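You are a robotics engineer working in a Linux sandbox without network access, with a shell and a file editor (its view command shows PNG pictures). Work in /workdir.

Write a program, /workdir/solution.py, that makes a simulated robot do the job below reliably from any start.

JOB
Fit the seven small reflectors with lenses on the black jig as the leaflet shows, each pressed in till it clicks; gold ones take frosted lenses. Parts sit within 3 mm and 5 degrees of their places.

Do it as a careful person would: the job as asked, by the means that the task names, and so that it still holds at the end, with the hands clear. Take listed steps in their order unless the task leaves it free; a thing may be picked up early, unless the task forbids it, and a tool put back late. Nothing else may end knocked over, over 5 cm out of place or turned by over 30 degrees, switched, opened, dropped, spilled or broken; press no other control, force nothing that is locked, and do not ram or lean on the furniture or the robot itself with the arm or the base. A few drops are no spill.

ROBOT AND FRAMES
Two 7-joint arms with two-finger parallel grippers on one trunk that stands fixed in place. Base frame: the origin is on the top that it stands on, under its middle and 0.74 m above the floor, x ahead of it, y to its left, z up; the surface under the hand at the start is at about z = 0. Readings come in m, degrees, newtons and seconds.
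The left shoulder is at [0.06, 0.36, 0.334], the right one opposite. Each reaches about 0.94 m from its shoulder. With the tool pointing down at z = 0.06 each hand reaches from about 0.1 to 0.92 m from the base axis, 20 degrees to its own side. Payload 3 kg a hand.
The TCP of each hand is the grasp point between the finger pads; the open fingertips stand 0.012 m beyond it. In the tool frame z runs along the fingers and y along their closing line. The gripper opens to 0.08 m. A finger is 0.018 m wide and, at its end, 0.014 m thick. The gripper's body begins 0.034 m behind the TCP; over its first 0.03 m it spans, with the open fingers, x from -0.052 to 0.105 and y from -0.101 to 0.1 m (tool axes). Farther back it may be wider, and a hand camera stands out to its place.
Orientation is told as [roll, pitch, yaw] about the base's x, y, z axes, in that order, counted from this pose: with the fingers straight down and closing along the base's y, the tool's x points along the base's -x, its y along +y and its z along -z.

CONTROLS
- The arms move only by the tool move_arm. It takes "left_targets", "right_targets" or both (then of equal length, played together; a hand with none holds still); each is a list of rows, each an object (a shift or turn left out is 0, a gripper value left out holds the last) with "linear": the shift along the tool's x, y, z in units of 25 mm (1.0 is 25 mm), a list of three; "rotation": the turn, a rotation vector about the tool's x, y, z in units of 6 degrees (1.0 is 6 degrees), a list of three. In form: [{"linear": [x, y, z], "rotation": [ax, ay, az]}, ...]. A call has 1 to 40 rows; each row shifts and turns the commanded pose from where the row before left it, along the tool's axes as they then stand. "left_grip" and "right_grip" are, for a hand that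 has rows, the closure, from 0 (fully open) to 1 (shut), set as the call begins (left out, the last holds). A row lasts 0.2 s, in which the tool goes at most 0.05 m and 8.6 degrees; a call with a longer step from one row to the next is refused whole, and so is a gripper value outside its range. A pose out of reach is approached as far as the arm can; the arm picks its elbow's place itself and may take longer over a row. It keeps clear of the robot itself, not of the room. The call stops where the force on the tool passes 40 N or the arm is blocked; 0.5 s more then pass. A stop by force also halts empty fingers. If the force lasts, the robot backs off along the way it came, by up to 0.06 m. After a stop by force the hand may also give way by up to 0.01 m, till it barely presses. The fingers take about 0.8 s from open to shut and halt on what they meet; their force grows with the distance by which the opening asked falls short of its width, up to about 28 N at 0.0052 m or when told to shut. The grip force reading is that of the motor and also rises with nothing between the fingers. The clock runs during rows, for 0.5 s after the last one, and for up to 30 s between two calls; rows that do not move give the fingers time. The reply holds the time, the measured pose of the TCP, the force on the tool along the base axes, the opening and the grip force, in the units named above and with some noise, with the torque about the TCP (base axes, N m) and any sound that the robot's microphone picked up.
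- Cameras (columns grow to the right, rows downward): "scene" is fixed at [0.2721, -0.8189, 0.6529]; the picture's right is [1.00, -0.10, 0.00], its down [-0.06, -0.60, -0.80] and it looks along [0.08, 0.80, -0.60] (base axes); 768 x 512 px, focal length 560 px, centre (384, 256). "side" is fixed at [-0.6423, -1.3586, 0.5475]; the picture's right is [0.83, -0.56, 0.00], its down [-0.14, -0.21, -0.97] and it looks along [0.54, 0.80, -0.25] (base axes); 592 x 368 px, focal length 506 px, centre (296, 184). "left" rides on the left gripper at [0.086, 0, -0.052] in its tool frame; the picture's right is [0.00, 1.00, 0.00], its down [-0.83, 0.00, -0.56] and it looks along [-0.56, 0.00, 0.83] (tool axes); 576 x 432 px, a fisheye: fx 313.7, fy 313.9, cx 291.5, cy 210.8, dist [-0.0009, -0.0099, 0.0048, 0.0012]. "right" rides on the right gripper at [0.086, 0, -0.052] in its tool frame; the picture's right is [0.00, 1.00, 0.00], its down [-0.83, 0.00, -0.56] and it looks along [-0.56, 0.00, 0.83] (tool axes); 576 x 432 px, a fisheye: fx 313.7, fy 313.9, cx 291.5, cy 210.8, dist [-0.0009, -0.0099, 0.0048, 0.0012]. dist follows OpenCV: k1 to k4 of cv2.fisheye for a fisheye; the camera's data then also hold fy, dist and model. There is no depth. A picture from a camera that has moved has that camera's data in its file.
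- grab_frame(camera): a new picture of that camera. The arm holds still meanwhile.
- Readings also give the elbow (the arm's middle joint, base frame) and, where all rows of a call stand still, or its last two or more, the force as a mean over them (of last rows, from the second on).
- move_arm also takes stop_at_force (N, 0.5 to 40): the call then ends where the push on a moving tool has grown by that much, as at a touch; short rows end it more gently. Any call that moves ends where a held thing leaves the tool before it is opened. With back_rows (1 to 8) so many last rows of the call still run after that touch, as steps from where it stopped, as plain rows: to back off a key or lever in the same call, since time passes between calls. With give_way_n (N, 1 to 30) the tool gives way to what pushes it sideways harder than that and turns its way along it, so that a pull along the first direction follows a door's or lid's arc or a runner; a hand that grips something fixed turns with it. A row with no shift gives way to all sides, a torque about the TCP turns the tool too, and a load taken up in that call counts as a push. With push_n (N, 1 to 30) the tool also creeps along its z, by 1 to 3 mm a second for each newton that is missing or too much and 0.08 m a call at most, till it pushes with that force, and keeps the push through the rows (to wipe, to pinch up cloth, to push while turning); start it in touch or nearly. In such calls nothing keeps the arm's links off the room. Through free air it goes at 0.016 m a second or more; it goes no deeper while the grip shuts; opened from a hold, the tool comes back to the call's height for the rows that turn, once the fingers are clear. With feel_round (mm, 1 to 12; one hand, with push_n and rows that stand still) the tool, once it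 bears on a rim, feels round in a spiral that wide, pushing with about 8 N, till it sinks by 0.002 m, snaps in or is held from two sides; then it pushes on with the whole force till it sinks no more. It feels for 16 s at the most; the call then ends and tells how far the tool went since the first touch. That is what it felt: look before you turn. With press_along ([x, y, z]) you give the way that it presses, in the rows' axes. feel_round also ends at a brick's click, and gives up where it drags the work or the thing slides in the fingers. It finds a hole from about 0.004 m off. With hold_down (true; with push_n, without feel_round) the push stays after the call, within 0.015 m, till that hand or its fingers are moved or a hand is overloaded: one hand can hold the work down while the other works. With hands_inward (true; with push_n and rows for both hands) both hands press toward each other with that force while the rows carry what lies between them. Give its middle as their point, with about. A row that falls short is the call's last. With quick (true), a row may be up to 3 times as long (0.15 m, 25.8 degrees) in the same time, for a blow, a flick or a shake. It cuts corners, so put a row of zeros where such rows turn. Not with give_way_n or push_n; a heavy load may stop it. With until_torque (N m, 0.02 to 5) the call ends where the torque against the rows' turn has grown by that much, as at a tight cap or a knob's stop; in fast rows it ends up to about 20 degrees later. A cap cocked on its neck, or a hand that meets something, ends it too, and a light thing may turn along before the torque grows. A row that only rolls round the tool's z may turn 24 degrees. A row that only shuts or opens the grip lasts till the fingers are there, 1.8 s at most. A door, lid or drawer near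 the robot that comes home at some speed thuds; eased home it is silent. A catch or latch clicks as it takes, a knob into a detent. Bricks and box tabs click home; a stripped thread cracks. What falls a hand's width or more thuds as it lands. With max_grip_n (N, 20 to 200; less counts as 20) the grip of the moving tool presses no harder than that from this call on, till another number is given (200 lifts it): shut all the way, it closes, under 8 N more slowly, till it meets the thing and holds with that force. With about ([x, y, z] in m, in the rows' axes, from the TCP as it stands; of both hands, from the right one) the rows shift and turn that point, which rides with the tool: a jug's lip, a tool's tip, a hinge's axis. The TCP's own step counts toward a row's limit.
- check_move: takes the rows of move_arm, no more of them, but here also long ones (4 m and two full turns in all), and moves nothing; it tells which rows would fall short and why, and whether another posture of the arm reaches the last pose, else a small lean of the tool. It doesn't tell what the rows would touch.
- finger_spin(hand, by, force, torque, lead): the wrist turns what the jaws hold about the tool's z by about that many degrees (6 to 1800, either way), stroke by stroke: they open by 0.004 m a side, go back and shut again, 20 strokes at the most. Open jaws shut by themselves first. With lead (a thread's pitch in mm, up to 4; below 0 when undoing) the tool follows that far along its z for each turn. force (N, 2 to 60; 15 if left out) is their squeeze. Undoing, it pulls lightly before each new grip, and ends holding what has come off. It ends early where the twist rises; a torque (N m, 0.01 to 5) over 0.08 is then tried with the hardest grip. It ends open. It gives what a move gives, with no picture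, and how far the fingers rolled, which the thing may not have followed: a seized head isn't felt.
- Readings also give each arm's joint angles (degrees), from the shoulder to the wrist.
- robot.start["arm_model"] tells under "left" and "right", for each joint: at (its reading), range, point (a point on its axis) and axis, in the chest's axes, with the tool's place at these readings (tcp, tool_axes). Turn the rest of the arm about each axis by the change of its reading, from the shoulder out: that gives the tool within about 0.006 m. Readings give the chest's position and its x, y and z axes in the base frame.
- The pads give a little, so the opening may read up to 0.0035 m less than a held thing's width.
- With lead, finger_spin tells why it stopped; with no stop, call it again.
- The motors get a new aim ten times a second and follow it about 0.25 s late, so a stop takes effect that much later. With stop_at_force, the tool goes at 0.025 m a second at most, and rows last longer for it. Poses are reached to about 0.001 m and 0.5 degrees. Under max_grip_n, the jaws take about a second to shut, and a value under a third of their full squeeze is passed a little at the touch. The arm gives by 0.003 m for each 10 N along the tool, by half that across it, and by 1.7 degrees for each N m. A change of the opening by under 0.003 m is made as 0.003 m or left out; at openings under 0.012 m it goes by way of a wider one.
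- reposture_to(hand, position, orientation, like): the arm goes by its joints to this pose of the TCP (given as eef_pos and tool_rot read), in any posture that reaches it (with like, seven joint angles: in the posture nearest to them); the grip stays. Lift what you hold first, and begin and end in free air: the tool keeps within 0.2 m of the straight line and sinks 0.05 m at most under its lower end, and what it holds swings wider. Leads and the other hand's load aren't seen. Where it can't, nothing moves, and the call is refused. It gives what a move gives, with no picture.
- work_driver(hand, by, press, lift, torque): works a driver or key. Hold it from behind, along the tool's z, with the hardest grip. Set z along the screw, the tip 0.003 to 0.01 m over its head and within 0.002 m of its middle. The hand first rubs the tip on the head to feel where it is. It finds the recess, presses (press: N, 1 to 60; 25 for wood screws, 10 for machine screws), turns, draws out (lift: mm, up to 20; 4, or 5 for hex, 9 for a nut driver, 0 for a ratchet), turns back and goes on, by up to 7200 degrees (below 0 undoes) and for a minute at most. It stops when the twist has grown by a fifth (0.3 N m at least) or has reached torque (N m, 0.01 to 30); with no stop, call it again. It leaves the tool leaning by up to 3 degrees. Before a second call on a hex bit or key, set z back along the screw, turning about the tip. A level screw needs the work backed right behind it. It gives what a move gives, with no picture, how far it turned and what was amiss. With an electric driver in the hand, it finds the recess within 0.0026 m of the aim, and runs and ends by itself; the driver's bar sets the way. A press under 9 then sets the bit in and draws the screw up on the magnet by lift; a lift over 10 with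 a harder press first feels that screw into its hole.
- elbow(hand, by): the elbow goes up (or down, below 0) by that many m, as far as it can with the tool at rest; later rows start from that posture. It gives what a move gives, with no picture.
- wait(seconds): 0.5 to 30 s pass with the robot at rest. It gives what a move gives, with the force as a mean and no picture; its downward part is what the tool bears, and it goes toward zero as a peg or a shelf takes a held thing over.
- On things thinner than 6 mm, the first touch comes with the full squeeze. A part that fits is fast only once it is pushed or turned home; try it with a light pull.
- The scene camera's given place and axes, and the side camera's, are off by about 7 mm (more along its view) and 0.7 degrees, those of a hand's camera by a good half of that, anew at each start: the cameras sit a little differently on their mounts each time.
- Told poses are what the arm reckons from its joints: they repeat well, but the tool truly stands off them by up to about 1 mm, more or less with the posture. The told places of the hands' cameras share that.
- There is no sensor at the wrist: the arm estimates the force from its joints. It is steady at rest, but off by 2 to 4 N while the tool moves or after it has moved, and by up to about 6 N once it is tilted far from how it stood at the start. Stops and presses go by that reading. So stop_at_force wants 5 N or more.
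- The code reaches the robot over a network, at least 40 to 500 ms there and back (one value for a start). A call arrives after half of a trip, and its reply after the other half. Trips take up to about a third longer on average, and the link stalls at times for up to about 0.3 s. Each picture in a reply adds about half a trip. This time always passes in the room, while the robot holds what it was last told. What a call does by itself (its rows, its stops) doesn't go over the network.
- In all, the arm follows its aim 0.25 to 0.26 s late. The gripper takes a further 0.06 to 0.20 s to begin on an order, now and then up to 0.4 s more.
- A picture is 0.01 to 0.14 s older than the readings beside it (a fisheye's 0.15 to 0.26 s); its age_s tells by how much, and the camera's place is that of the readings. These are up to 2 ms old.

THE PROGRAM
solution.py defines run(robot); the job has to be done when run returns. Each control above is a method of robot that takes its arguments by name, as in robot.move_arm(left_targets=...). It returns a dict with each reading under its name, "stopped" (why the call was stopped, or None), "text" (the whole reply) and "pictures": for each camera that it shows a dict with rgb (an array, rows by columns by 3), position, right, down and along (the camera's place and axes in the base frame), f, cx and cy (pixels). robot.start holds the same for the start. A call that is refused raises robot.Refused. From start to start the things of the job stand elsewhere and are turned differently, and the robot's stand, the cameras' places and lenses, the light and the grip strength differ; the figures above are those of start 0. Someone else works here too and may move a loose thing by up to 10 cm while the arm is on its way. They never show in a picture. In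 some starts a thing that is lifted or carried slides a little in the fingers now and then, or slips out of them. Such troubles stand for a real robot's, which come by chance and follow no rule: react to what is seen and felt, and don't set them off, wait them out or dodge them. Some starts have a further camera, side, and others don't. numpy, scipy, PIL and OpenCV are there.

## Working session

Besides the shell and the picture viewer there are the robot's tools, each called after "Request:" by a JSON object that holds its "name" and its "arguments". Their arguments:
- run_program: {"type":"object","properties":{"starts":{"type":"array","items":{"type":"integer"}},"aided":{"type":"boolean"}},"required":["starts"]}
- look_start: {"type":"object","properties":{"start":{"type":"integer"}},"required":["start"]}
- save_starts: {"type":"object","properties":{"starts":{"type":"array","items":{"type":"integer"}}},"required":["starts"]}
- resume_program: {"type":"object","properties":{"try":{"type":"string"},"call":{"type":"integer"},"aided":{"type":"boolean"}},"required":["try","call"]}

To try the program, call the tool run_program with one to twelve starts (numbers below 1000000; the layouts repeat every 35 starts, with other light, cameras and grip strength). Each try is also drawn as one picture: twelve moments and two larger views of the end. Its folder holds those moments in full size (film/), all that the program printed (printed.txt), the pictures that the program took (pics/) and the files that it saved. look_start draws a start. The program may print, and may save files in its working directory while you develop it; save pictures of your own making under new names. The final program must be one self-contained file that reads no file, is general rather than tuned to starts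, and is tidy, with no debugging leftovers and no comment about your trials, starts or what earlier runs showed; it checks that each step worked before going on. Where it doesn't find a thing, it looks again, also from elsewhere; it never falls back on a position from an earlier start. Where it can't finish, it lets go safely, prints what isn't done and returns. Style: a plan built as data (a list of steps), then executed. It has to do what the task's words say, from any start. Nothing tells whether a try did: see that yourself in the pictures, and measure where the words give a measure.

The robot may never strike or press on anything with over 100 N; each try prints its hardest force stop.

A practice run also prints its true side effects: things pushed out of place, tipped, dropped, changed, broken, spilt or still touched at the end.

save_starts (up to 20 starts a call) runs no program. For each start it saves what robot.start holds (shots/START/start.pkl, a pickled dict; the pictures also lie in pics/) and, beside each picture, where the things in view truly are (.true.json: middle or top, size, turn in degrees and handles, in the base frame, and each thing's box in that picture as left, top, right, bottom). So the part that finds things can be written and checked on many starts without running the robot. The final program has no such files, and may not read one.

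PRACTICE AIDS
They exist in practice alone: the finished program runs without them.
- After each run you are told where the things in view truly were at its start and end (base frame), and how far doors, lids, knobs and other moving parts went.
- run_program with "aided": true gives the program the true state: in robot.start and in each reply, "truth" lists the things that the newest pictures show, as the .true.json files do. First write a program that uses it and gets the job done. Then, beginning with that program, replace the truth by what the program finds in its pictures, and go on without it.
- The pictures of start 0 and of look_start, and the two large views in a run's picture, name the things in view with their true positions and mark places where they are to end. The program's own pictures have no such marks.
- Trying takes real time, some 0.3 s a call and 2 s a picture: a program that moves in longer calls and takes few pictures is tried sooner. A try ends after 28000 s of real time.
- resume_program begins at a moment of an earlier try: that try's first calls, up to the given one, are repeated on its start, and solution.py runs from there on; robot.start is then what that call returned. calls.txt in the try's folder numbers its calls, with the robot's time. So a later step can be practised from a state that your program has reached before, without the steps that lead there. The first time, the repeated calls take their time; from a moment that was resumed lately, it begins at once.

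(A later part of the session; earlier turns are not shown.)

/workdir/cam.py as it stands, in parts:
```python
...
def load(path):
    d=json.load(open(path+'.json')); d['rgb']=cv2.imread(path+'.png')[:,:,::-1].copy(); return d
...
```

Request:
{"name": "run_program", "arguments": {"starts": [122,123,124,125,126,127,128,129,130,131,132,133]}}

```text
start 122: the program ran to its end; ended at 622 s after 418 calls; force stops 0; side effects: none; picture: runs/033_start122/film.png
truly, at the start (base frame, m): small clear lens middle [0.285, 0.359, 0.008], turned -98.0 degrees; small clear lens middle [0.316, 0.286, 0.008], turned -98.0 degrees; small frosted lens middle [0.366, 0.349, 0.008], turned -98.0 degrees; small frosted lens middle [0.397, 0.275, 0.008], turned -98.0 degrees; small frosted lens middle [0.348, 0.214, 0.008], turned -98.0 degrees; small clear lens middle [0.235, 0.299, 0.008], turned -98.0 degrees; small clear lens middle [0.266, 0.223, 0.008], turned -98.0 degrees; small silver reflector middle [0.385, -0.258, 0.021], turned -104.0 degrees; small silver reflector middle [0.251, -0.295, 0.021], turned -104.0 degrees; small gold reflector middle [0.307, -0.239, 0.021], turned -104.0 degrees; small gold reflector middle [0.33, -0.315, 0.021], turned -104.0 degrees; small gold reflector middle [0.272, -0.369, 0.021], turned -104.0 degrees; small silver reflector middle [0.41, -0.334, 0.021], turned -104.0 degrees; small silver reflector middle [0.352, -0.389, 0.021], turned -104.0 degrees; lens fitting leaflet middle [0.616, -0.02, 0.133], turned -92.0 degrees; maroon tray middle [0.329, -0.315, 0.006], turned -104.0 degrees
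truly, at the end (base frame, m): small clear lens middle [0.284, 0.02, 0.016], turned 142.0 degrees; small clear lens middle [0.285, -0.06, 0.016], turned -82.0 degrees; small frosted lens middle [0.355, 0.06, 0.016], turned 128.0 degrees; small frosted lens middle [0.355, -0.019, 0.016], turned -172.0 degrees; small frosted lens middle [0.355, -0.101, 0.016], turned -158.0 degrees; small clear lens middle [0.425, 0.02, 0.016], turned 158.0 degrees; small clear lens middle [0.426, -0.06, 0.016], turned -21.0 degrees; small silver reflector middle [0.284, 0.02, 0.031], turned -75.0 degrees; small silver reflector middle [0.285, -0.06, 0.031], turned -149.0 degrees; small gold reflector middle [0.355, 0.06, 0.031], turned -164.0 degrees; small gold reflector middle [0.355, -0.019, 0.031], turned -104.0 degrees; small gold reflector middle [0.355, -0.101, 0.031], turned -135.0 degrees; small silver reflector middle [0.425, 0.02, 0.031], turned -90.0 degrees; small silver reflector middle [0.426, -0.06, 0.031], turned -98.0 degrees

start 123: the program ran to its end; ended at 639 s after 419 calls; force stops 2, the hardest at 40 N; side effects: none; picture: runs/033_start123/film.png
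truly, at the start (base frame, m): small clear lens middle [0.305, 0.373, 0.008], turned -93.0 degrees; small clear lens middle [0.341, 0.303, 0.008], turned -93.0 degrees; small frosted lens middle [0.386, 0.369, 0.008], turned -93.0 degrees; small frosted lens middle [0.423, 0.297, 0.008], turned -93.0 degrees; small frosted lens middle [0.378, 0.233, 0.008], turned -93.0 degrees; small clear lens middle [0.259, 0.309, 0.008], turned -93.0 degrees; small clear lens middle [0.296, 0.236, 0.008], turned -93.0 degrees; small silver reflector middle [0.446, -0.21, 0.021], turned -82.0 degrees; small silver reflector middle [0.335, -0.295, 0.021], turned -82.0 degrees; small gold reflector middle [0.366, -0.221, 0.021], turned -82.0 degrees; small gold reflector middle [0.416, -0.283, 0.021], turned -82.0 degrees; small gold reflector middle [0.383, -0.355, 0.021], turned -82.0 degrees; small silver reflector middle [0.497, -0.271, 0.021], turned -82.0 degrees; small silver reflector middle [0.465, -0.343, 0.021], turned -82.0 degrees; lens fitting leaflet middle [0.609, 0.123, 0.133], turned -90.0 degrees; dark green tray middle [0.342, 0.302, 0.006], turned -93.0 degrees
truly, at the end (base frame, m): small clear lens middle [0.285, 0.07, 0.016], turned 147.0 degrees; small clear lens middle [0.285, -0.01, 0.016], turned -63.0 degrees; small frosted lens middle [0.355, 0.11, 0.016], turned 133.0 degrees; small frosted lens middle [0.355, 0.031, 0.016], turned 175.0 degrees; small frosted lens middle [0.355, -0.05, 0.016], turned -153.0 degrees; small clear lens middle [0.425, 0.07, 0.016], turned 177.0 degrees; small clear lens middle [0.425, -0.009, 0.016], turned -93.0 degrees; small silver reflector middle [0.285, 0.07, 0.031], turned -9.0 degrees; small silver reflector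 middle [0.285, -0.01, 0.031], turned 37.0 degrees; small gold reflector middle [0.355, 0.11, 0.031], turned -109.0 degrees; small gold reflector middle [0.355, 0.031, 0.031], turned -39.0 degrees; small gold reflector middle [0.355, -0.05, 0.031], turned -38.0 degrees; small silver reflector middle [0.425, 0.07, 0.031], turned -22.0 degrees; small silver reflector middle [0.425, -0.009, 0.031], turned -6.0 degrees

start 124: the program ran to its end; ended at 607 s after 436 calls; force stops 2, the hardest at 40 N; side effects: none; picture: runs/033_start124/film.png
truly, at the start (base frame, m): small clear lens middle [0.294, 0.544, 0.008], turned -93.0 degrees; small clear lens middle [0.331, 0.474, 0.008], turned -93.0 degrees; small frosted lens middle [0.376, 0.541, 0.008], turned -93.0 degrees; small frosted lens middle [0.414, 0.47, 0.008], turned -93.0 degrees; small frosted lens middle [0.37, 0.405, 0.008], turned -93.0 degrees; small clear lens middle [0.25, 0.479, 0.008], turned -93.0 degrees; small clear lens middle [0.288, 0.407, 0.008], turned -93.0 degrees; small silver reflector middle [0.316, -0.05, 0.021], turned -114.0 degrees; small silver reflector middle [0.177, -0.065, 0.021], turned -114.0 degrees; small gold reflector middle [0.241, -0.018, 0.021], turned -114.0 degrees; small gold reflector middle [0.252, -0.097, 0.021], turned -114.0 degrees; small gold reflector middle [0.186, -0.141, 0.021], turned -114.0 degrees; small silver reflector middle [0.328, -0.129, 0.021], turned -114.0 degrees; small silver reflector middle [0.262, -0.174, 0.021], turned -114.0 degrees; lens fitting leaflet middle [0.611, 0.115, 0.133], turned -88.0 degrees; dark green tray middle [0.332, 0.474, 0.006], turned -93.0 degrees
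truly, at the end (base frame, m): small clear lens middle [0.285, 0.22, 0.016], turned 116.0 degrees; small clear lens middle [0.285, 0.14, 0.016], turned -149.0 degrees; small frosted lens middle [0.355, 0.261, 0.016], turned -123.0 degrees; small frosted lens middle [0.354, 0.18, 0.016], turned 171.0 degrees; small frosted lens middle [0.355, 0.1, 0.016], turned -152.0 degrees; small clear lens middle [0.425, 0.22, 0.016], turned 148.0 degrees; small clear lens middle [0.425, 0.14, 0.016], turned -149.0 degrees; small silver reflector middle [0.285, 0.22, 0.031], turned -143.0 degrees; small silver reflector middle [0.285, 0.14, 0.031], turned -145.0 degrees; small gold reflector middle [0.355, 0.261, 0.031], turned 171.0 degrees; small gold reflector middle [0.354, 0.18, 0.031], turned 170.0 degrees; small gold reflector middle [0.355, 0.1, 0.031], turned 171.0 degrees; small silver reflector middle [0.425, 0.22, 0.031], turned -158.0 degrees; small silver reflector middle [0.425, 0.14, 0.031], turned -20.0 degrees

start 125: the program ran to its end; ended at 541 s after 421 calls; force stops 0; side effects: none; picture: runs/033_start125/film.png
truly, at the start (base frame, m): small clear lens middle [0.244, 0.343, 0.008], turned -76.0 degrees; small clear lens middle [0.3, 0.287, 0.008], turned -76.0 degrees; small frosted lens middle [0.323, 0.364, 0.008], turned -76.0 degrees; small frosted lens middle [0.38, 0.307, 0.008], turned -76.0 degrees; small frosted lens middle [0.357, 0.232, 0.008], turned -76.0 degrees; small clear lens middle [0.22, 0.268, 0.008], turned -76.0 degrees; small clear lens middle [0.277, 0.21, 0.008], turned -76.0 degrees; small silver reflector middle [0.348, -0.253, 0.021], turned -87.0 degrees; small silver reflector middle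 [0.229, -0.327, 0.021], turned -87.0 degrees; small gold reflector middle [0.266, -0.257, 0.021], turned -87.0 degrees; small gold reflector middle [0.311, -0.323, 0.021], turned -87.0 degrees; small gold reflector middle [0.271, -0.392, 0.021], turned -87.0 degrees; small silver reflector middle [0.393, -0.318, 0.021], turned -87.0 degrees; small silver reflector middle [0.354, -0.387, 0.021], turned -87.0 degrees; lens fitting leaflet middle [0.619, -0.008, 0.133], turned -87.0 degrees; dark green tray middle [0.301, 0.287, 0.006], turned -76.0 degrees
truly, at the end (base frame, m): small clear lens middle [0.285, 0.02, 0.016], turned -150.0 degrees; small clear lens middle [0.425, 0.02, 0.016], turned -167.0 degrees; small frosted lens middle [0.355, 0.061, 0.016], turned -124.0 degrees; small frosted lens middle [0.355, -0.02, 0.016], turned 179.0 degrees; small frosted lens middle [0.355, -0.099, 0.016], turned -150.0 degrees; small clear lens middle [0.285, -0.059, 0.016], turned 104.0 degrees; small clear lens middle [0.425, -0.061, 0.016], turned -13.0 degrees; small silver reflector middle [0.285, 0.02, 0.031], turned -118.0 degrees; small silver reflector middle [0.285, -0.059, 0.031], turned -117.0 degrees; small gold reflector middle [0.355, 0.061, 0.031], turned -148.0 degrees; small gold reflector middle [0.355, -0.02, 0.031], turned -87.0 degrees; small gold reflector middle [0.355, -0.099, 0.031], turned -87.0 degrees; small silver reflector middle [0.425, 0.02, 0.031], turned -103.0 degrees; small silver reflector middle [0.425, -0.061, 0.031], turned -88.0 degrees

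start 126: the program ran to its end; ended at 603 s after 451 calls; force stops 0; side effects: none; picture: runs/033_start126/film.png
truly, at the start (base frame, m): small clear lens middle [0.24, 0.553, 0.008], turned -84.0 degrees; small clear lens middle [0.287, 0.489, 0.008], turned -84.0 degrees; small frosted lens middle [0.321, 0.562, 0.008], turned -84.0 degrees; small frosted lens middle [0.369, 0.497, 0.008], turned -84.0 degrees; small frosted lens middle [0.335, 0.426, 0.008], turned -84.0 degrees; small clear lens middle [0.205, 0.483, 0.008], turned -84.0 degrees; small clear lens middle [0.253, 0.416, 0.008], turned -84.0 degrees; small silver reflector middle [0.344, -0.086, 0.021], turned -115.0 degrees; small silver reflector middle [0.204, -0.096, 0.021], turned -115.0 degrees; small gold reflector middle [0.27, -0.052, 0.021], turned -115.0 degrees; small gold reflector middle [0.278, -0.131, 0.021], turned -115.0 degrees; small gold reflector middle [0.211, -0.173, 0.021], turned -115.0 degrees; small silver reflector middle [0.353, -0.165, 0.021], turned -115.0 degrees; small silver reflector middle [0.286, -0.208, 0.021], turned -115.0 degrees; lens fitting leaflet middle [0.618, 0.135, 0.133], turned -90.0 degrees; dark green tray middle [0.288, 0.489, 0.006], turned -84.0 degrees
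truly, at the end (base frame, m): small clear lens middle [0.285, 0.221, 0.016], turned 125.0 degrees; small clear lens middle [0.284, 0.14, 0.016], turned -145.0 degrees; small frosted lens middle [0.356, 0.18, 0.016], turned -114.0 degrees; small frosted lens middle [0.356, 0.26, 0.016], turned -56.0 degrees; small frosted lens middle [0.356, 0.1, 0.016], turned -145.0 degrees; small clear lens middle [0.426, 0.221, 0.016], turned -57.0 degrees; small clear lens middle [0.425, 0.14, 0.016], turned -145.0 degrees; small silver reflector middle [0.285, 0.221, 0.031], turned -115.0 degrees; small silver reflector middle [0.426, 0.221, 0.031], turned 154.0 degrees; small gold reflector middle [0.356, 0.26, 0.031], turned 170.0 degrees; small gold reflector middle [0.356, 0.18, 0.031], turned -145.0 degrees; small gold reflector middle [0.356, 0.1, 0.031], turned 170.0 degrees; small silver reflector middle [0.284, 0.14, 0.031], turned -131.0 degrees; small silver reflector middle [0.425, 0.14, 0.031], turned -175.0 degrees

start 127: the program ran to its end; ended at 547 s after 422 calls; force stops 0; side effects: none; picture: runs/033_start127/film.png
truly, at the start (base frame, m): small clear lens middle [0.256, 0.387, 0.008], turned -93.0 degrees; small clear lens middle [0.292, 0.317, 0.008], turned -93.0 degrees; small frosted lens middle [0.337, 0.383, 0.008], turned -93.0 degrees; small frosted lens middle [0.375, 0.312, 0.008], turned -93.0 degrees; small frosted lens middle [0.331, 0.247, 0.008], turned -93.0 degrees; small clear lens middle [0.211, 0.322, 0.008], turned -93.0 degrees; small clear lens middle [0.249, 0.249, 0.008], turned -93.0 degrees; small silver reflector middle [0.33, -0.223, 0.021], turned -90.0 degrees; small silver reflector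 middle [0.208, -0.292, 0.021], turned -90.0 degrees; small gold reflector middle [0.249, -0.224, 0.021], turned -90.0 degrees; small gold reflector middle [0.29, -0.292, 0.021], turned -90.0 degrees; small gold reflector middle [0.247, -0.359, 0.021], turned -90.0 degrees; small silver reflector middle [0.372, -0.291, 0.021], turned -90.0 degrees; small silver reflector middle [0.33, -0.358, 0.021], turned -90.0 degrees; lens fitting leaflet middle [0.569, 0.008, 0.133], turned -90.0 degrees; dark green tray middle [0.293, 0.316, 0.006], turned -93.0 degrees
truly, at the end (base frame, m): small clear lens middle [0.235, 0.07, 0.016], turned 132.0 degrees; small clear lens middle [0.234, -0.01, 0.016], turned -78.0 degrees; small frosted lens middle [0.305, 0.109, 0.016], turned 132.0 degrees; small frosted lens middle [0.305, 0.029, 0.016], turned 117.0 degrees; small frosted lens middle [0.304, -0.05, 0.016], turned -153.0 degrees; small clear lens middle [0.374, 0.069, 0.016], turned -34.0 degrees; small clear lens middle [0.375, -0.009, 0.016], turned -79.0 degrees; small silver reflector middle [0.235, 0.07, 0.031], turned -105.0 degrees; small silver reflector middle [0.234, -0.01, 0.031], turned -106.0 degrees; small gold reflector middle [0.305, 0.109, 0.031], turned 45.0 degrees; small gold reflector middle [0.305, 0.029, 0.031], turned 44.0 degrees; small gold reflector middle [0.304, -0.05, 0.031], turned -90.0 degrees; small silver reflector middle [0.374, 0.069, 0.031], turned -106.0 degrees; small silver reflector middle [0.375, -0.009, 0.031], turned 60.0 degrees

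start 128: the program ran to its end; ended at 580 s after 419 calls; force stops 0; side effects: none; picture: runs/033_start128/film.png
truly, at the start (base frame, m): small clear lens middle [0.248, 0.317, 0.008], turned -96.0 degrees; small clear lens middle [0.28, 0.245, 0.008], turned -96.0 degrees; small frosted lens middle [0.329, 0.309, 0.008], turned -96.0 degrees; small frosted lens middle [0.362, 0.236, 0.008], turned -96.0 degrees; small frosted lens middle [0.315, 0.173, 0.008], turned -96.0 degrees; small clear lens middle [0.199, 0.254, 0.008], turned -96.0 degrees; small clear lens middle [0.233, 0.18, 0.008], turned -96.0 degrees; small silver reflector middle [0.318, -0.274, 0.021], turned -91.0 degrees; small silver reflector middle [0.195, -0.341, 0.021], turned -91.0 degrees; small gold reflector middle [0.236, -0.274, 0.021], turned -91.0 degrees; small gold reflector middle [0.277, -0.342, 0.021], turned -91.0 degrees; small gold reflector middle [0.233, -0.409, 0.021], turned -91.0 degrees; small silver reflector middle [0.359, -0.342, 0.021], turned -91.0 degrees; small silver reflector middle [0.316, -0.409, 0.021], turned -91.0 degrees; lens fitting leaflet middle [0.573, -0.087, 0.133], turned -89.0 degrees; dark green tray middle [0.281, 0.244, 0.006], turned -96.0 degrees
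truly, at the end (base frame, m): small clear lens middle [0.235, -0.03, 0.016], turned 159.0 degrees; small clear lens middle [0.235, -0.111, 0.016], turned -35.0 degrees; small frosted lens middle [0.305, 0.009, 0.016], turned 146.0 degrees; small frosted lens middle [0.305, -0.069, 0.016], turned 169.0 degrees; small frosted lens middle [0.305, -0.15, 0.016], turned -155.0 degrees; small clear lens middle [0.375, -0.03, 0.016], turned -169.0 degrees; small clear lens middle [0.375, -0.111, 0.016], turned -20.0 degrees; small silver reflector middle [0.235, -0.03, 0.031], turned -76.0 degrees; small silver reflector middle [0.235, -0.111, 0.031], turned -11.0 degrees; small gold reflector middle [0.305, 0.009, 0.031], turned -136.0 degrees; small gold reflector middle [0.305, -0.069, 0.031], turned -106.0 degrees; small gold reflector middle [0.305, -0.15, 0.031], turned -104.0 degrees; small silver reflector middle [0.375, -0.03, 0.031], turned 1.0 degrees; small silver reflector middle [0.375, -0.111, 0.031], turned -1.0 degrees

start 129: the program ran to its end; ended at 619 s after 413 calls; force stops 0; side effects: none; picture: runs/033_start129/film.png
truly, at the start (base frame, m): small clear lens middle [0.235, 0.312, 0.008], turned -82.0 degrees; small clear lens middle [0.284, 0.25, 0.008], turned -82.0 degrees; small frosted lens middle [0.315, 0.324, 0.008], turned -82.0 degrees; small frosted lens middle [0.365, 0.261, 0.008], turned -82.0 degrees; small frosted lens middle [0.334, 0.189, 0.008], turned -82.0 degrees; small clear lens middle [0.202, 0.24, 0.008], turned -82.0 degrees; small clear lens middle [0.253, 0.176, 0.008], turned -82.0 degrees; small silver reflector middle [0.372, -0.234, 0.021], turned -95.0 degrees; small silver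 reflector middle [0.245, -0.291, 0.021], turned -95.0 degrees; small gold reflector middle [0.291, -0.227, 0.021], turned -95.0 degrees; small gold reflector middle [0.326, -0.299, 0.021], turned -95.0 degrees; small gold reflector middle [0.277, -0.361, 0.021], turned -95.0 degrees; small silver reflector middle [0.408, -0.305, 0.021], turned -95.0 degrees; small silver reflector middle [0.36, -0.368, 0.021], turned -95.0 degrees; lens fitting leaflet middle [0.61, -0.037, 0.133], turned -92.0 degrees; dark green tray middle [0.285, 0.25, 0.006], turned -82.0 degrees
truly, at the end (base frame, m): small clear lens middle [0.284, 0.019, 0.016], turned -143.0 degrees; small clear lens middle [0.285, -0.061, 0.016], turned -38.0 degrees; small frosted lens middle [0.355, 0.059, 0.016], turned -127.0 degrees; small frosted lens middle [0.355, -0.02, 0.016], turned -171.0 degrees; small frosted lens middle [0.355, -0.1, 0.016], turned -158.0 degrees; small clear lens middle [0.425, 0.019, 0.016], turned -111.0 degrees; small clear lens middle [0.425, -0.06, 0.016], turned -22.0 degrees; small silver reflector middle [0.284, 0.019, 0.031], turned -80.0 degrees; small silver reflector middle [0.285, -0.061, 0.031], turned -126.0 degrees; small gold reflector middle [0.355, 0.059, 0.031], turned -155.0 degrees; small gold reflector middle [0.355, -0.02, 0.031], turned 10.0 degrees; small gold reflector middle [0.355, -0.1, 0.031], turned -96.0 degrees; small silver reflector middle [0.425, 0.019, 0.031], turned -79.0 degrees; small silver reflector middle [0.425, -0.06, 0.031], turned -95.0 degrees

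start 130: the program ran to its end; ended at 675 s after 456 calls; force stops 0; side effects: none; picture: runs/033_start130/film.png
truly, at the start (base frame, m): small clear lens middle [0.294, 0.344, 0.008], turned -101.0 degrees; small clear lens middle [0.32, 0.269, 0.008], turned -101.0 degrees; small frosted lens middle [0.374, 0.329, 0.008], turned -101.0 degrees; small frosted lens middle [0.401, 0.254, 0.008], turned -101.0 degrees; small frosted lens middle [0.349, 0.195, 0.008], turned -101.0 degrees; small clear lens middle [0.24, 0.286, 0.008], turned -101.0 degrees; small clear lens middle [0.268, 0.209, 0.008], turned -101.0 degrees; small silver reflector middle [0.345, -0.275, 0.021], turned -100.0 degrees; small silver reflector middle [0.214, -0.322, 0.021], turned -100.0 degrees; small gold reflector middle [0.265, -0.262, 0.021], turned -100.0 degrees; small gold reflector middle [0.295, -0.336, 0.021], turned -100.0 degrees; small gold reflector middle [0.241, -0.395, 0.021], turned -100.0 degrees; small silver reflector middle [0.376, -0.349, 0.021], turned -100.0 degrees; small silver reflector middle [0.323, -0.408, 0.021], turned -100.0 degrees; lens fitting leaflet middle [0.622, 0.036, 0.133], turned -90.0 degrees; maroon tray middle [0.294, -0.336, 0.006], turned -100.0 degrees
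truly, at the end (base frame, m): small clear lens middle [0.285, 0.02, 0.016], turned 139.0 degrees; small clear lens middle [0.285, -0.061, 0.016], turned -87.0 degrees; small frosted lens middle [0.355, 0.061, 0.016], turned -116.0 degrees; small frosted lens middle [0.355, -0.021, 0.016], turned -72.0 degrees; small frosted lens middle [0.355, -0.1, 0.016], turned -161.0 degrees; small clear lens middle [0.425, 0.02, 0.016], turned -175.0 degrees; small clear lens middle [0.424, -0.06, 0.016], turned 168.0 degrees; small silver reflector middle [0.285, 0.02, 0.031], turned -85.0 degrees; small silver reflector middle [0.285, -0.061, 0.031], turned -135.0 degrees; small gold reflector middle [0.355, 0.061, 0.031], turned -159.0 degrees; small gold reflector middle [0.355, -0.021, 0.031], turned -81.0 degrees; small gold reflector middle [0.355, -0.1, 0.031], turned -130.0 degrees; small silver reflector middle [0.425, 0.02, 0.031], turned -116.0 degrees; small silver reflector middle [0.424, -0.06, 0.031], turned -133.0 degrees

start 131: the program ran to its end; ended at 706 s after 420 calls; force stops 0; side effects: none; picture: runs/033_start131/film.png
truly, at the start (base frame, m): small clear lens middle [0.306, 0.369, 0.008], turned -109.0 degrees; small clear lens middle [0.322, 0.291, 0.008], turned -109.0 degrees; small frosted lens middle [0.383, 0.343, 0.008], turned -109.0 degrees; small frosted lens middle [0.4, 0.264, 0.008], turned -109.0 degrees; small frosted lens middle [0.34, 0.214, 0.008], turned -109.0 degrees; small clear lens middle [0.245, 0.319, 0.008], turned -109.0 degrees; small clear lens middle [0.261, 0.239, 0.008], turned -109.0 degrees; small silver reflector middle [0.332, -0.243, 0.021], turned -96.0 degrees; small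 silver reflector middle [0.205, -0.299, 0.021], turned -96.0 degrees; small gold reflector middle [0.252, -0.236, 0.021], turned -96.0 degrees; small gold reflector middle [0.286, -0.308, 0.021], turned -96.0 degrees; small gold reflector middle [0.236, -0.37, 0.021], turned -96.0 degrees; small silver reflector middle [0.368, -0.315, 0.021], turned -96.0 degrees; small silver reflector middle [0.319, -0.378, 0.021], turned -96.0 degrees; lens fitting leaflet middle [0.618, -0.059, 0.133], turned -93.0 degrees; dark green tray middle [0.323, 0.29, 0.006], turned -109.0 degrees
truly, at the end (base frame, m): small clear lens middle [0.285, 0.02, 0.016], turned 131.0 degrees; small clear lens middle [0.285, -0.06, 0.016], turned -77.0 degrees; small frosted lens middle [0.354, 0.06, 0.016], turned 117.0 degrees; small frosted lens middle [0.355, -0.02, 0.016], turned 117.0 degrees; small frosted lens middle [0.355, -0.099, 0.016], turned 147.0 degrees; small clear lens middle [0.425, 0.021, 0.016], turned 147.0 degrees; small clear lens middle [0.425, -0.06, 0.016], turned -79.0 degrees; small silver reflector middle [0.285, 0.02, 0.031], turned -81.0 degrees; small silver reflector middle [0.285, -0.06, 0.031], turned 71.0 degrees; small gold reflector middle [0.354, 0.06, 0.031], turned 24.0 degrees; small gold reflector middle [0.355, -0.02, 0.031], turned -156.0 degrees; small gold reflector middle [0.355, -0.099, 0.031], turned -140.0 degrees; small silver reflector middle [0.425, 0.021, 0.031], turned -80.0 degrees; small silver reflector middle [0.425, -0.06, 0.031], turned -110.0 degrees

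start 132: the program ran to its end; ended at 669 s after 422 calls; force stops 0; side effects: none; picture: runs/033_start132/film.png
truly, at the start (base frame, m): small clear lens middle [0.251, 0.361, 0.008], turned -81.0 degrees; small clear lens middle [0.3, 0.3, 0.008], turned -81.0 degrees; small frosted lens middle [0.331, 0.374, 0.008], turned -81.0 degrees; small frosted lens middle [0.382, 0.311, 0.008], turned -81.0 degrees; small frosted lens middle [0.352, 0.239, 0.008], turned -81.0 degrees; small clear lens middle [0.219, 0.289, 0.008], turned -81.0 degrees; small clear lens middle [0.271, 0.225, 0.008], turned -81.0 degrees; small silver reflector middle [0.347, -0.272, 0.021], turned -97.0 degrees; small silver reflector middle [0.218, -0.327, 0.021], turned -97.0 degrees; small gold reflector middle [0.266, -0.264, 0.021], turned -97.0 degrees; small gold reflector middle [0.299, -0.336, 0.021], turned -97.0 degrees; small gold reflector middle [0.248, -0.397, 0.021], turned -97.0 degrees; small silver reflector middle [0.381, -0.345, 0.021], turned -97.0 degrees; small silver reflector middle [0.331, -0.406, 0.021], turned -97.0 degrees; lens fitting leaflet middle [0.615, -0.086, 0.133], turned -91.0 degrees; dark green tray middle [0.301, 0.299, 0.006], turned -81.0 degrees
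truly, at the end (base frame, m): small clear lens middle [0.285, 0.02, 0.016], turned -171.0 degrees; small clear lens middle [0.426, 0.02, 0.016], turned -171.0 degrees; small frosted lens middle [0.355, 0.059, 0.016], turned -125.0 degrees; small frosted lens middle [0.355, -0.02, 0.016], turned -170.0 degrees; small frosted lens middle [0.354, -0.1, 0.016], turned -154.0 degrees; small clear lens middle [0.285, -0.061, 0.016], turned 84.0 degrees; small clear lens middle [0.424, -0.06, 0.016], turned -7.0 degrees; small silver reflector middle [0.285, 0.02, 0.031], turned -126.0 degrees; small silver reflector middle [0.285, -0.061, 0.031], turned -127.0 degrees; small gold reflector middle [0.355, 0.059, 0.031], turned -156.0 degrees; small gold reflector middle [0.355, -0.02, 0.031], turned -80.0 degrees; small gold reflector middle [0.354, -0.1, 0.031], turned -51.0 degrees; small silver reflector middle [0.426, 0.02, 0.031], turned 24.0 degrees; small silver reflector middle [0.424, -0.06, 0.031], turned -98.0 degrees

start 133: the program ran to its end; ended at 531 s after 415 calls; force stops 0; side effects: none; picture: runs/033_start133/film.png
truly, at the start (base frame, m): small clear lens middle [0.309, 0.365, 0.008], turned -93.0 degrees; small clear lens middle [0.346, 0.295, 0.008], turned -93.0 degrees; small frosted lens middle [0.391, 0.362, 0.008], turned -93.0 degrees; small frosted lens middle [0.428, 0.291, 0.008], turned -93.0 degrees; small frosted lens middle [0.385, 0.226, 0.008], turned -93.0 degrees; small clear lens middle [0.264, 0.3, 0.008], turned -93.0 degrees; small clear lens middle [0.302, 0.228, 0.008], turned -93.0 degrees; small silver reflector middle [0.349, -0.256, 0.021], turned -76.0 degrees; small silver reflector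 middle [0.249, -0.353, 0.021], turned -76.0 degrees; small gold reflector middle [0.271, -0.277, 0.021], turned -76.0 degrees; small gold reflector middle [0.328, -0.332, 0.021], turned -76.0 degrees; small gold reflector middle [0.303, -0.408, 0.021], turned -76.0 degrees; small silver reflector middle [0.407, -0.311, 0.021], turned -76.0 degrees; small silver reflector middle [0.383, -0.387, 0.021], turned -76.0 degrees; lens fitting leaflet middle [0.62, -0.022, 0.133], turned -88.0 degrees; dark green tray middle [0.347, 0.295, 0.006], turned -93.0 degrees
truly, at the end (base frame, m): small clear lens middle [0.285, 0.021, 0.016], turned -153.0 degrees; small clear lens middle [0.286, -0.06, 0.016], turned -137.0 degrees; small frosted lens middle [0.355, 0.061, 0.016], turned 132.0 degrees; small frosted lens middle [0.355, -0.02, 0.016], turned 180.0 degrees; small frosted lens middle [0.354, -0.101, 0.016], turned -152.0 degrees; small clear lens middle [0.425, 0.021, 0.016], turned -167.0 degrees; small clear lens middle [0.425, -0.06, 0.016], turned 162.0 degrees; small silver reflector middle [0.285, 0.021, 0.031], turned -106.0 degrees; small silver reflector middle [0.286, -0.06, 0.031], turned -105.0 degrees; small gold reflector middle [0.355, 0.061, 0.031], turned 59.0 degrees; small gold reflector middle [0.355, -0.02, 0.031], turned 29.0 degrees; small gold reflector middle [0.354, -0.101, 0.031], turned -61.0 degrees; small silver reflector middle [0.425, 0.021, 0.031], turned -90.0 degrees; small silver reflector middle [0.425, -0.06, 0.031], turned -30.0 degrees
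```

```bash
cd /workdir && cmp solution.py runs/033_start133/solution.py && cmp solution.py runs/032_start110/solution.py && cat runs/03[23]_*/printed.txt | wc -c && python - <<'EOF'
import glob,json,numpy as np
for r in sorted(glob.glob('runs/03[23]_*')):
    fs=sorted(glob.glob(r+'/pics/*.json'),key=lambda f:int(f.split('/')[-1].split('_')[0]))
    fs=[f for f in fs if not f.split('/')[-1].startswith('000')]
    P=np.array([json.load(open(f))['position'] for f in fs]);H=[f[-9:-5]=='left' for f in fs]
    s=''.join(('S' if p[2]>0.2 else 'l' if h else 'r') for p,h in zip(P[10:],H[10:]))
    print(r[-3:],len(fs),s,s.count('l'),s.count('r'))
EOF
```

```text
0
110 55 SlllllllllllllllllllllSrrrrrrrrrrrrrrrrrrrrrS 21 21
111 55 SlllllllllllllllllllllSrrrrrrrrrrrrrrrrrrrrrS 21 21
112 57 SlllllllllllllllllllllSrrrrSrrrrrrrrrrrrrrrrrrS 21 22
113 55 SlllllllllllllllllllllSrrrrrrrrrrrrrrrrrrrrrS 21 21
114 60 SllllSSSSllllllllllllllllllSrrrrrrrrrrrrrrrrrrrrrS 22 21
115 55 SlllllllllllllllllllllSrrrrrrrrrrrrrrrrrrrrrS 21 21
116 55 SlllllllllllllllllllllSrrrrrrrrrrrrrrrrrrrrrS 21 21
117 55 SlllllllllllllllllllllSrrrrrrrrrrrrrrrrrrrrrS 21 21
118 56 SlllllllllllllllllllllSSrrrrrrrrrrrrrrrrrrrrrS 21 21
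119 55 SlllllllllllllllllllllSrrrrrrrrrrrrrrrrrrrrrS 21 21
120 55 SlllllllllllllllllllllSrrrrrrrrrrrrrrrrrrrrrS 21 21
121 56 SllllllllllllllllllllllSrrrrrrrrrrrrrrrrrrrrrS 22 21
122 55 SlllllllllllllllllllllSrrrrrrrrrrrrrrrrrrrrrS 21 21
123 55 SlllllllllllllllllllllSrrrrrrrrrrrrrrrrrrrrrS 21 21
124 55 SlllllllllllllllllllllSrrrrrrrrrrrrrrrrrrrrrS 21 21
125 56 SlllllllSllllllllllllllSrrrrrrrrrrrrrrrrrrrrrS 21 21
126 57 SlllllllSlllllllllllllllSrrrrrrrrrrrrrrrrrrrrrS 22 21
127 55 SlllllllllllllllllllllSrrrrrrrrrrrrrrrrrrrrrS 21 21
128 55 SlllllllllllllllllllllSrrrrrrrrrrrrrrrrrrrrrS 21 21
129 55 SlllllllllllllllllllllSrrrrrrrrrrrrrrrrrrrrrS 21 21
130 59 SllllllllllllllllllllllSrrrrrrrrrrrrrrrrrrrrSrrrS 22 23
131 56 SllllllllllllllllllllllSrrrrrrrrrrrrrrrrrrrrrS 22 21
132 55 SlllllllllllllllllllllSrrrrrrrrrrrrrrrrrrrrrS 21 21
133 55 SlllllllllllllllllllllSrrrrrrrrrrrrrrrrrrrrrS 21 21
```

```bash
cd /workdir && python - <<'EOF'
import glob,cv2,numpy as np
rows=[]
for r,ks in (('032_start112',(25,26,27,28)),('032_start114',(3,4,5,9)),('033_start125',(6,7,8,9)),('033_start126',(6,7,8,9)),('033_start130',(42,43,44,45))):
    fs=sorted(glob.glob(f'runs/{r}/pics/*.png'),key=lambda f:int(f.split('/')[-1].split('_')[0]))
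    fs=[f for f in fs if not f.split('/')[-1].startswith('000')][10:]
    ims=[]
    for k in ks:
        im=cv2.resize(cv2.imread(fs[k]),(384,288),interpolation=cv2.INTER_AREA);im=(255*np.clip(im/255*1.25,0,1)**0.85).astype(np.uint8)
        cv2.putText(im,f"{r[-3:]} {fs[k].split('/')[-1]}",(2,14),0,.5,(0,255,255));ims.append(im)
    rows.append(np.hstack(ims))
cv2.imwrite('v/a.png',np.vstack(rows))
EOF
```

```text
(no output)
```

View /workdir/v/a.png

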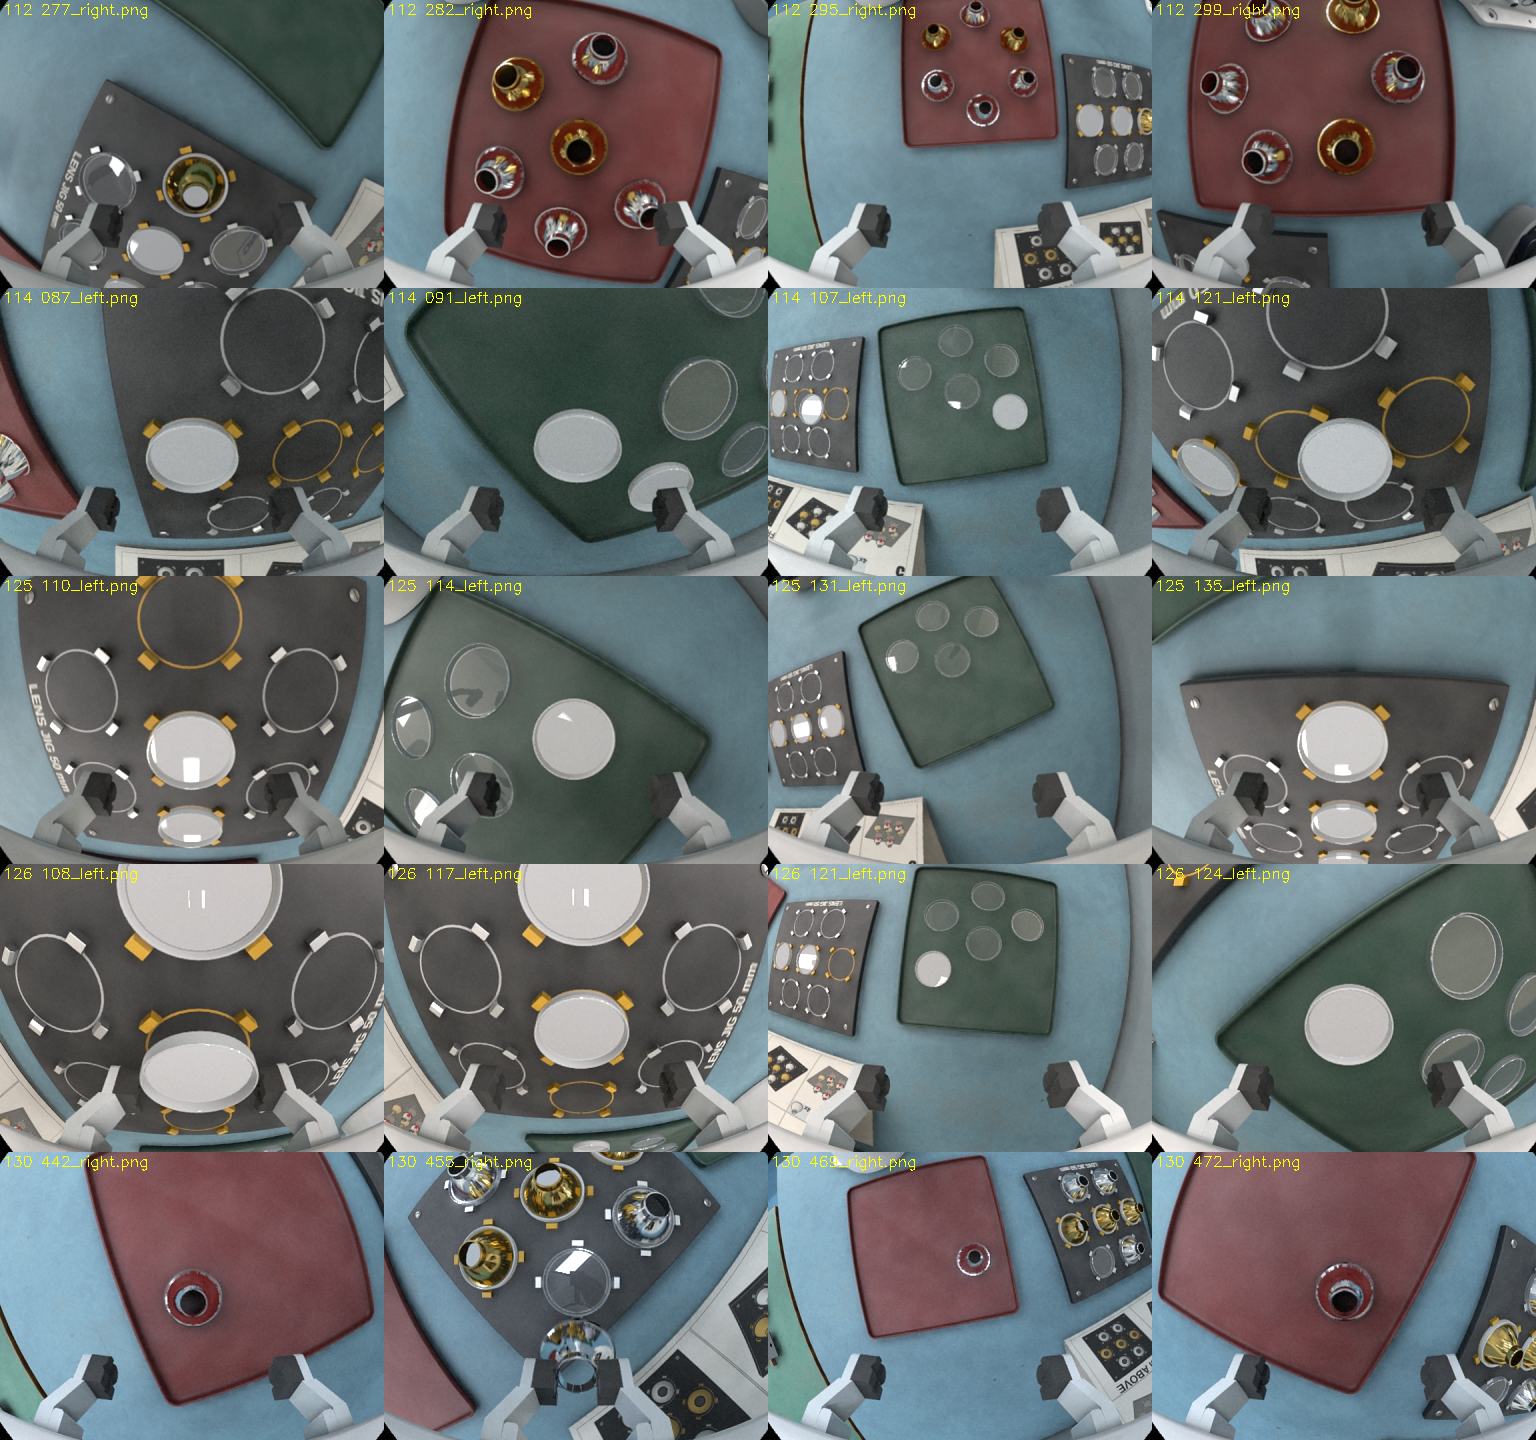

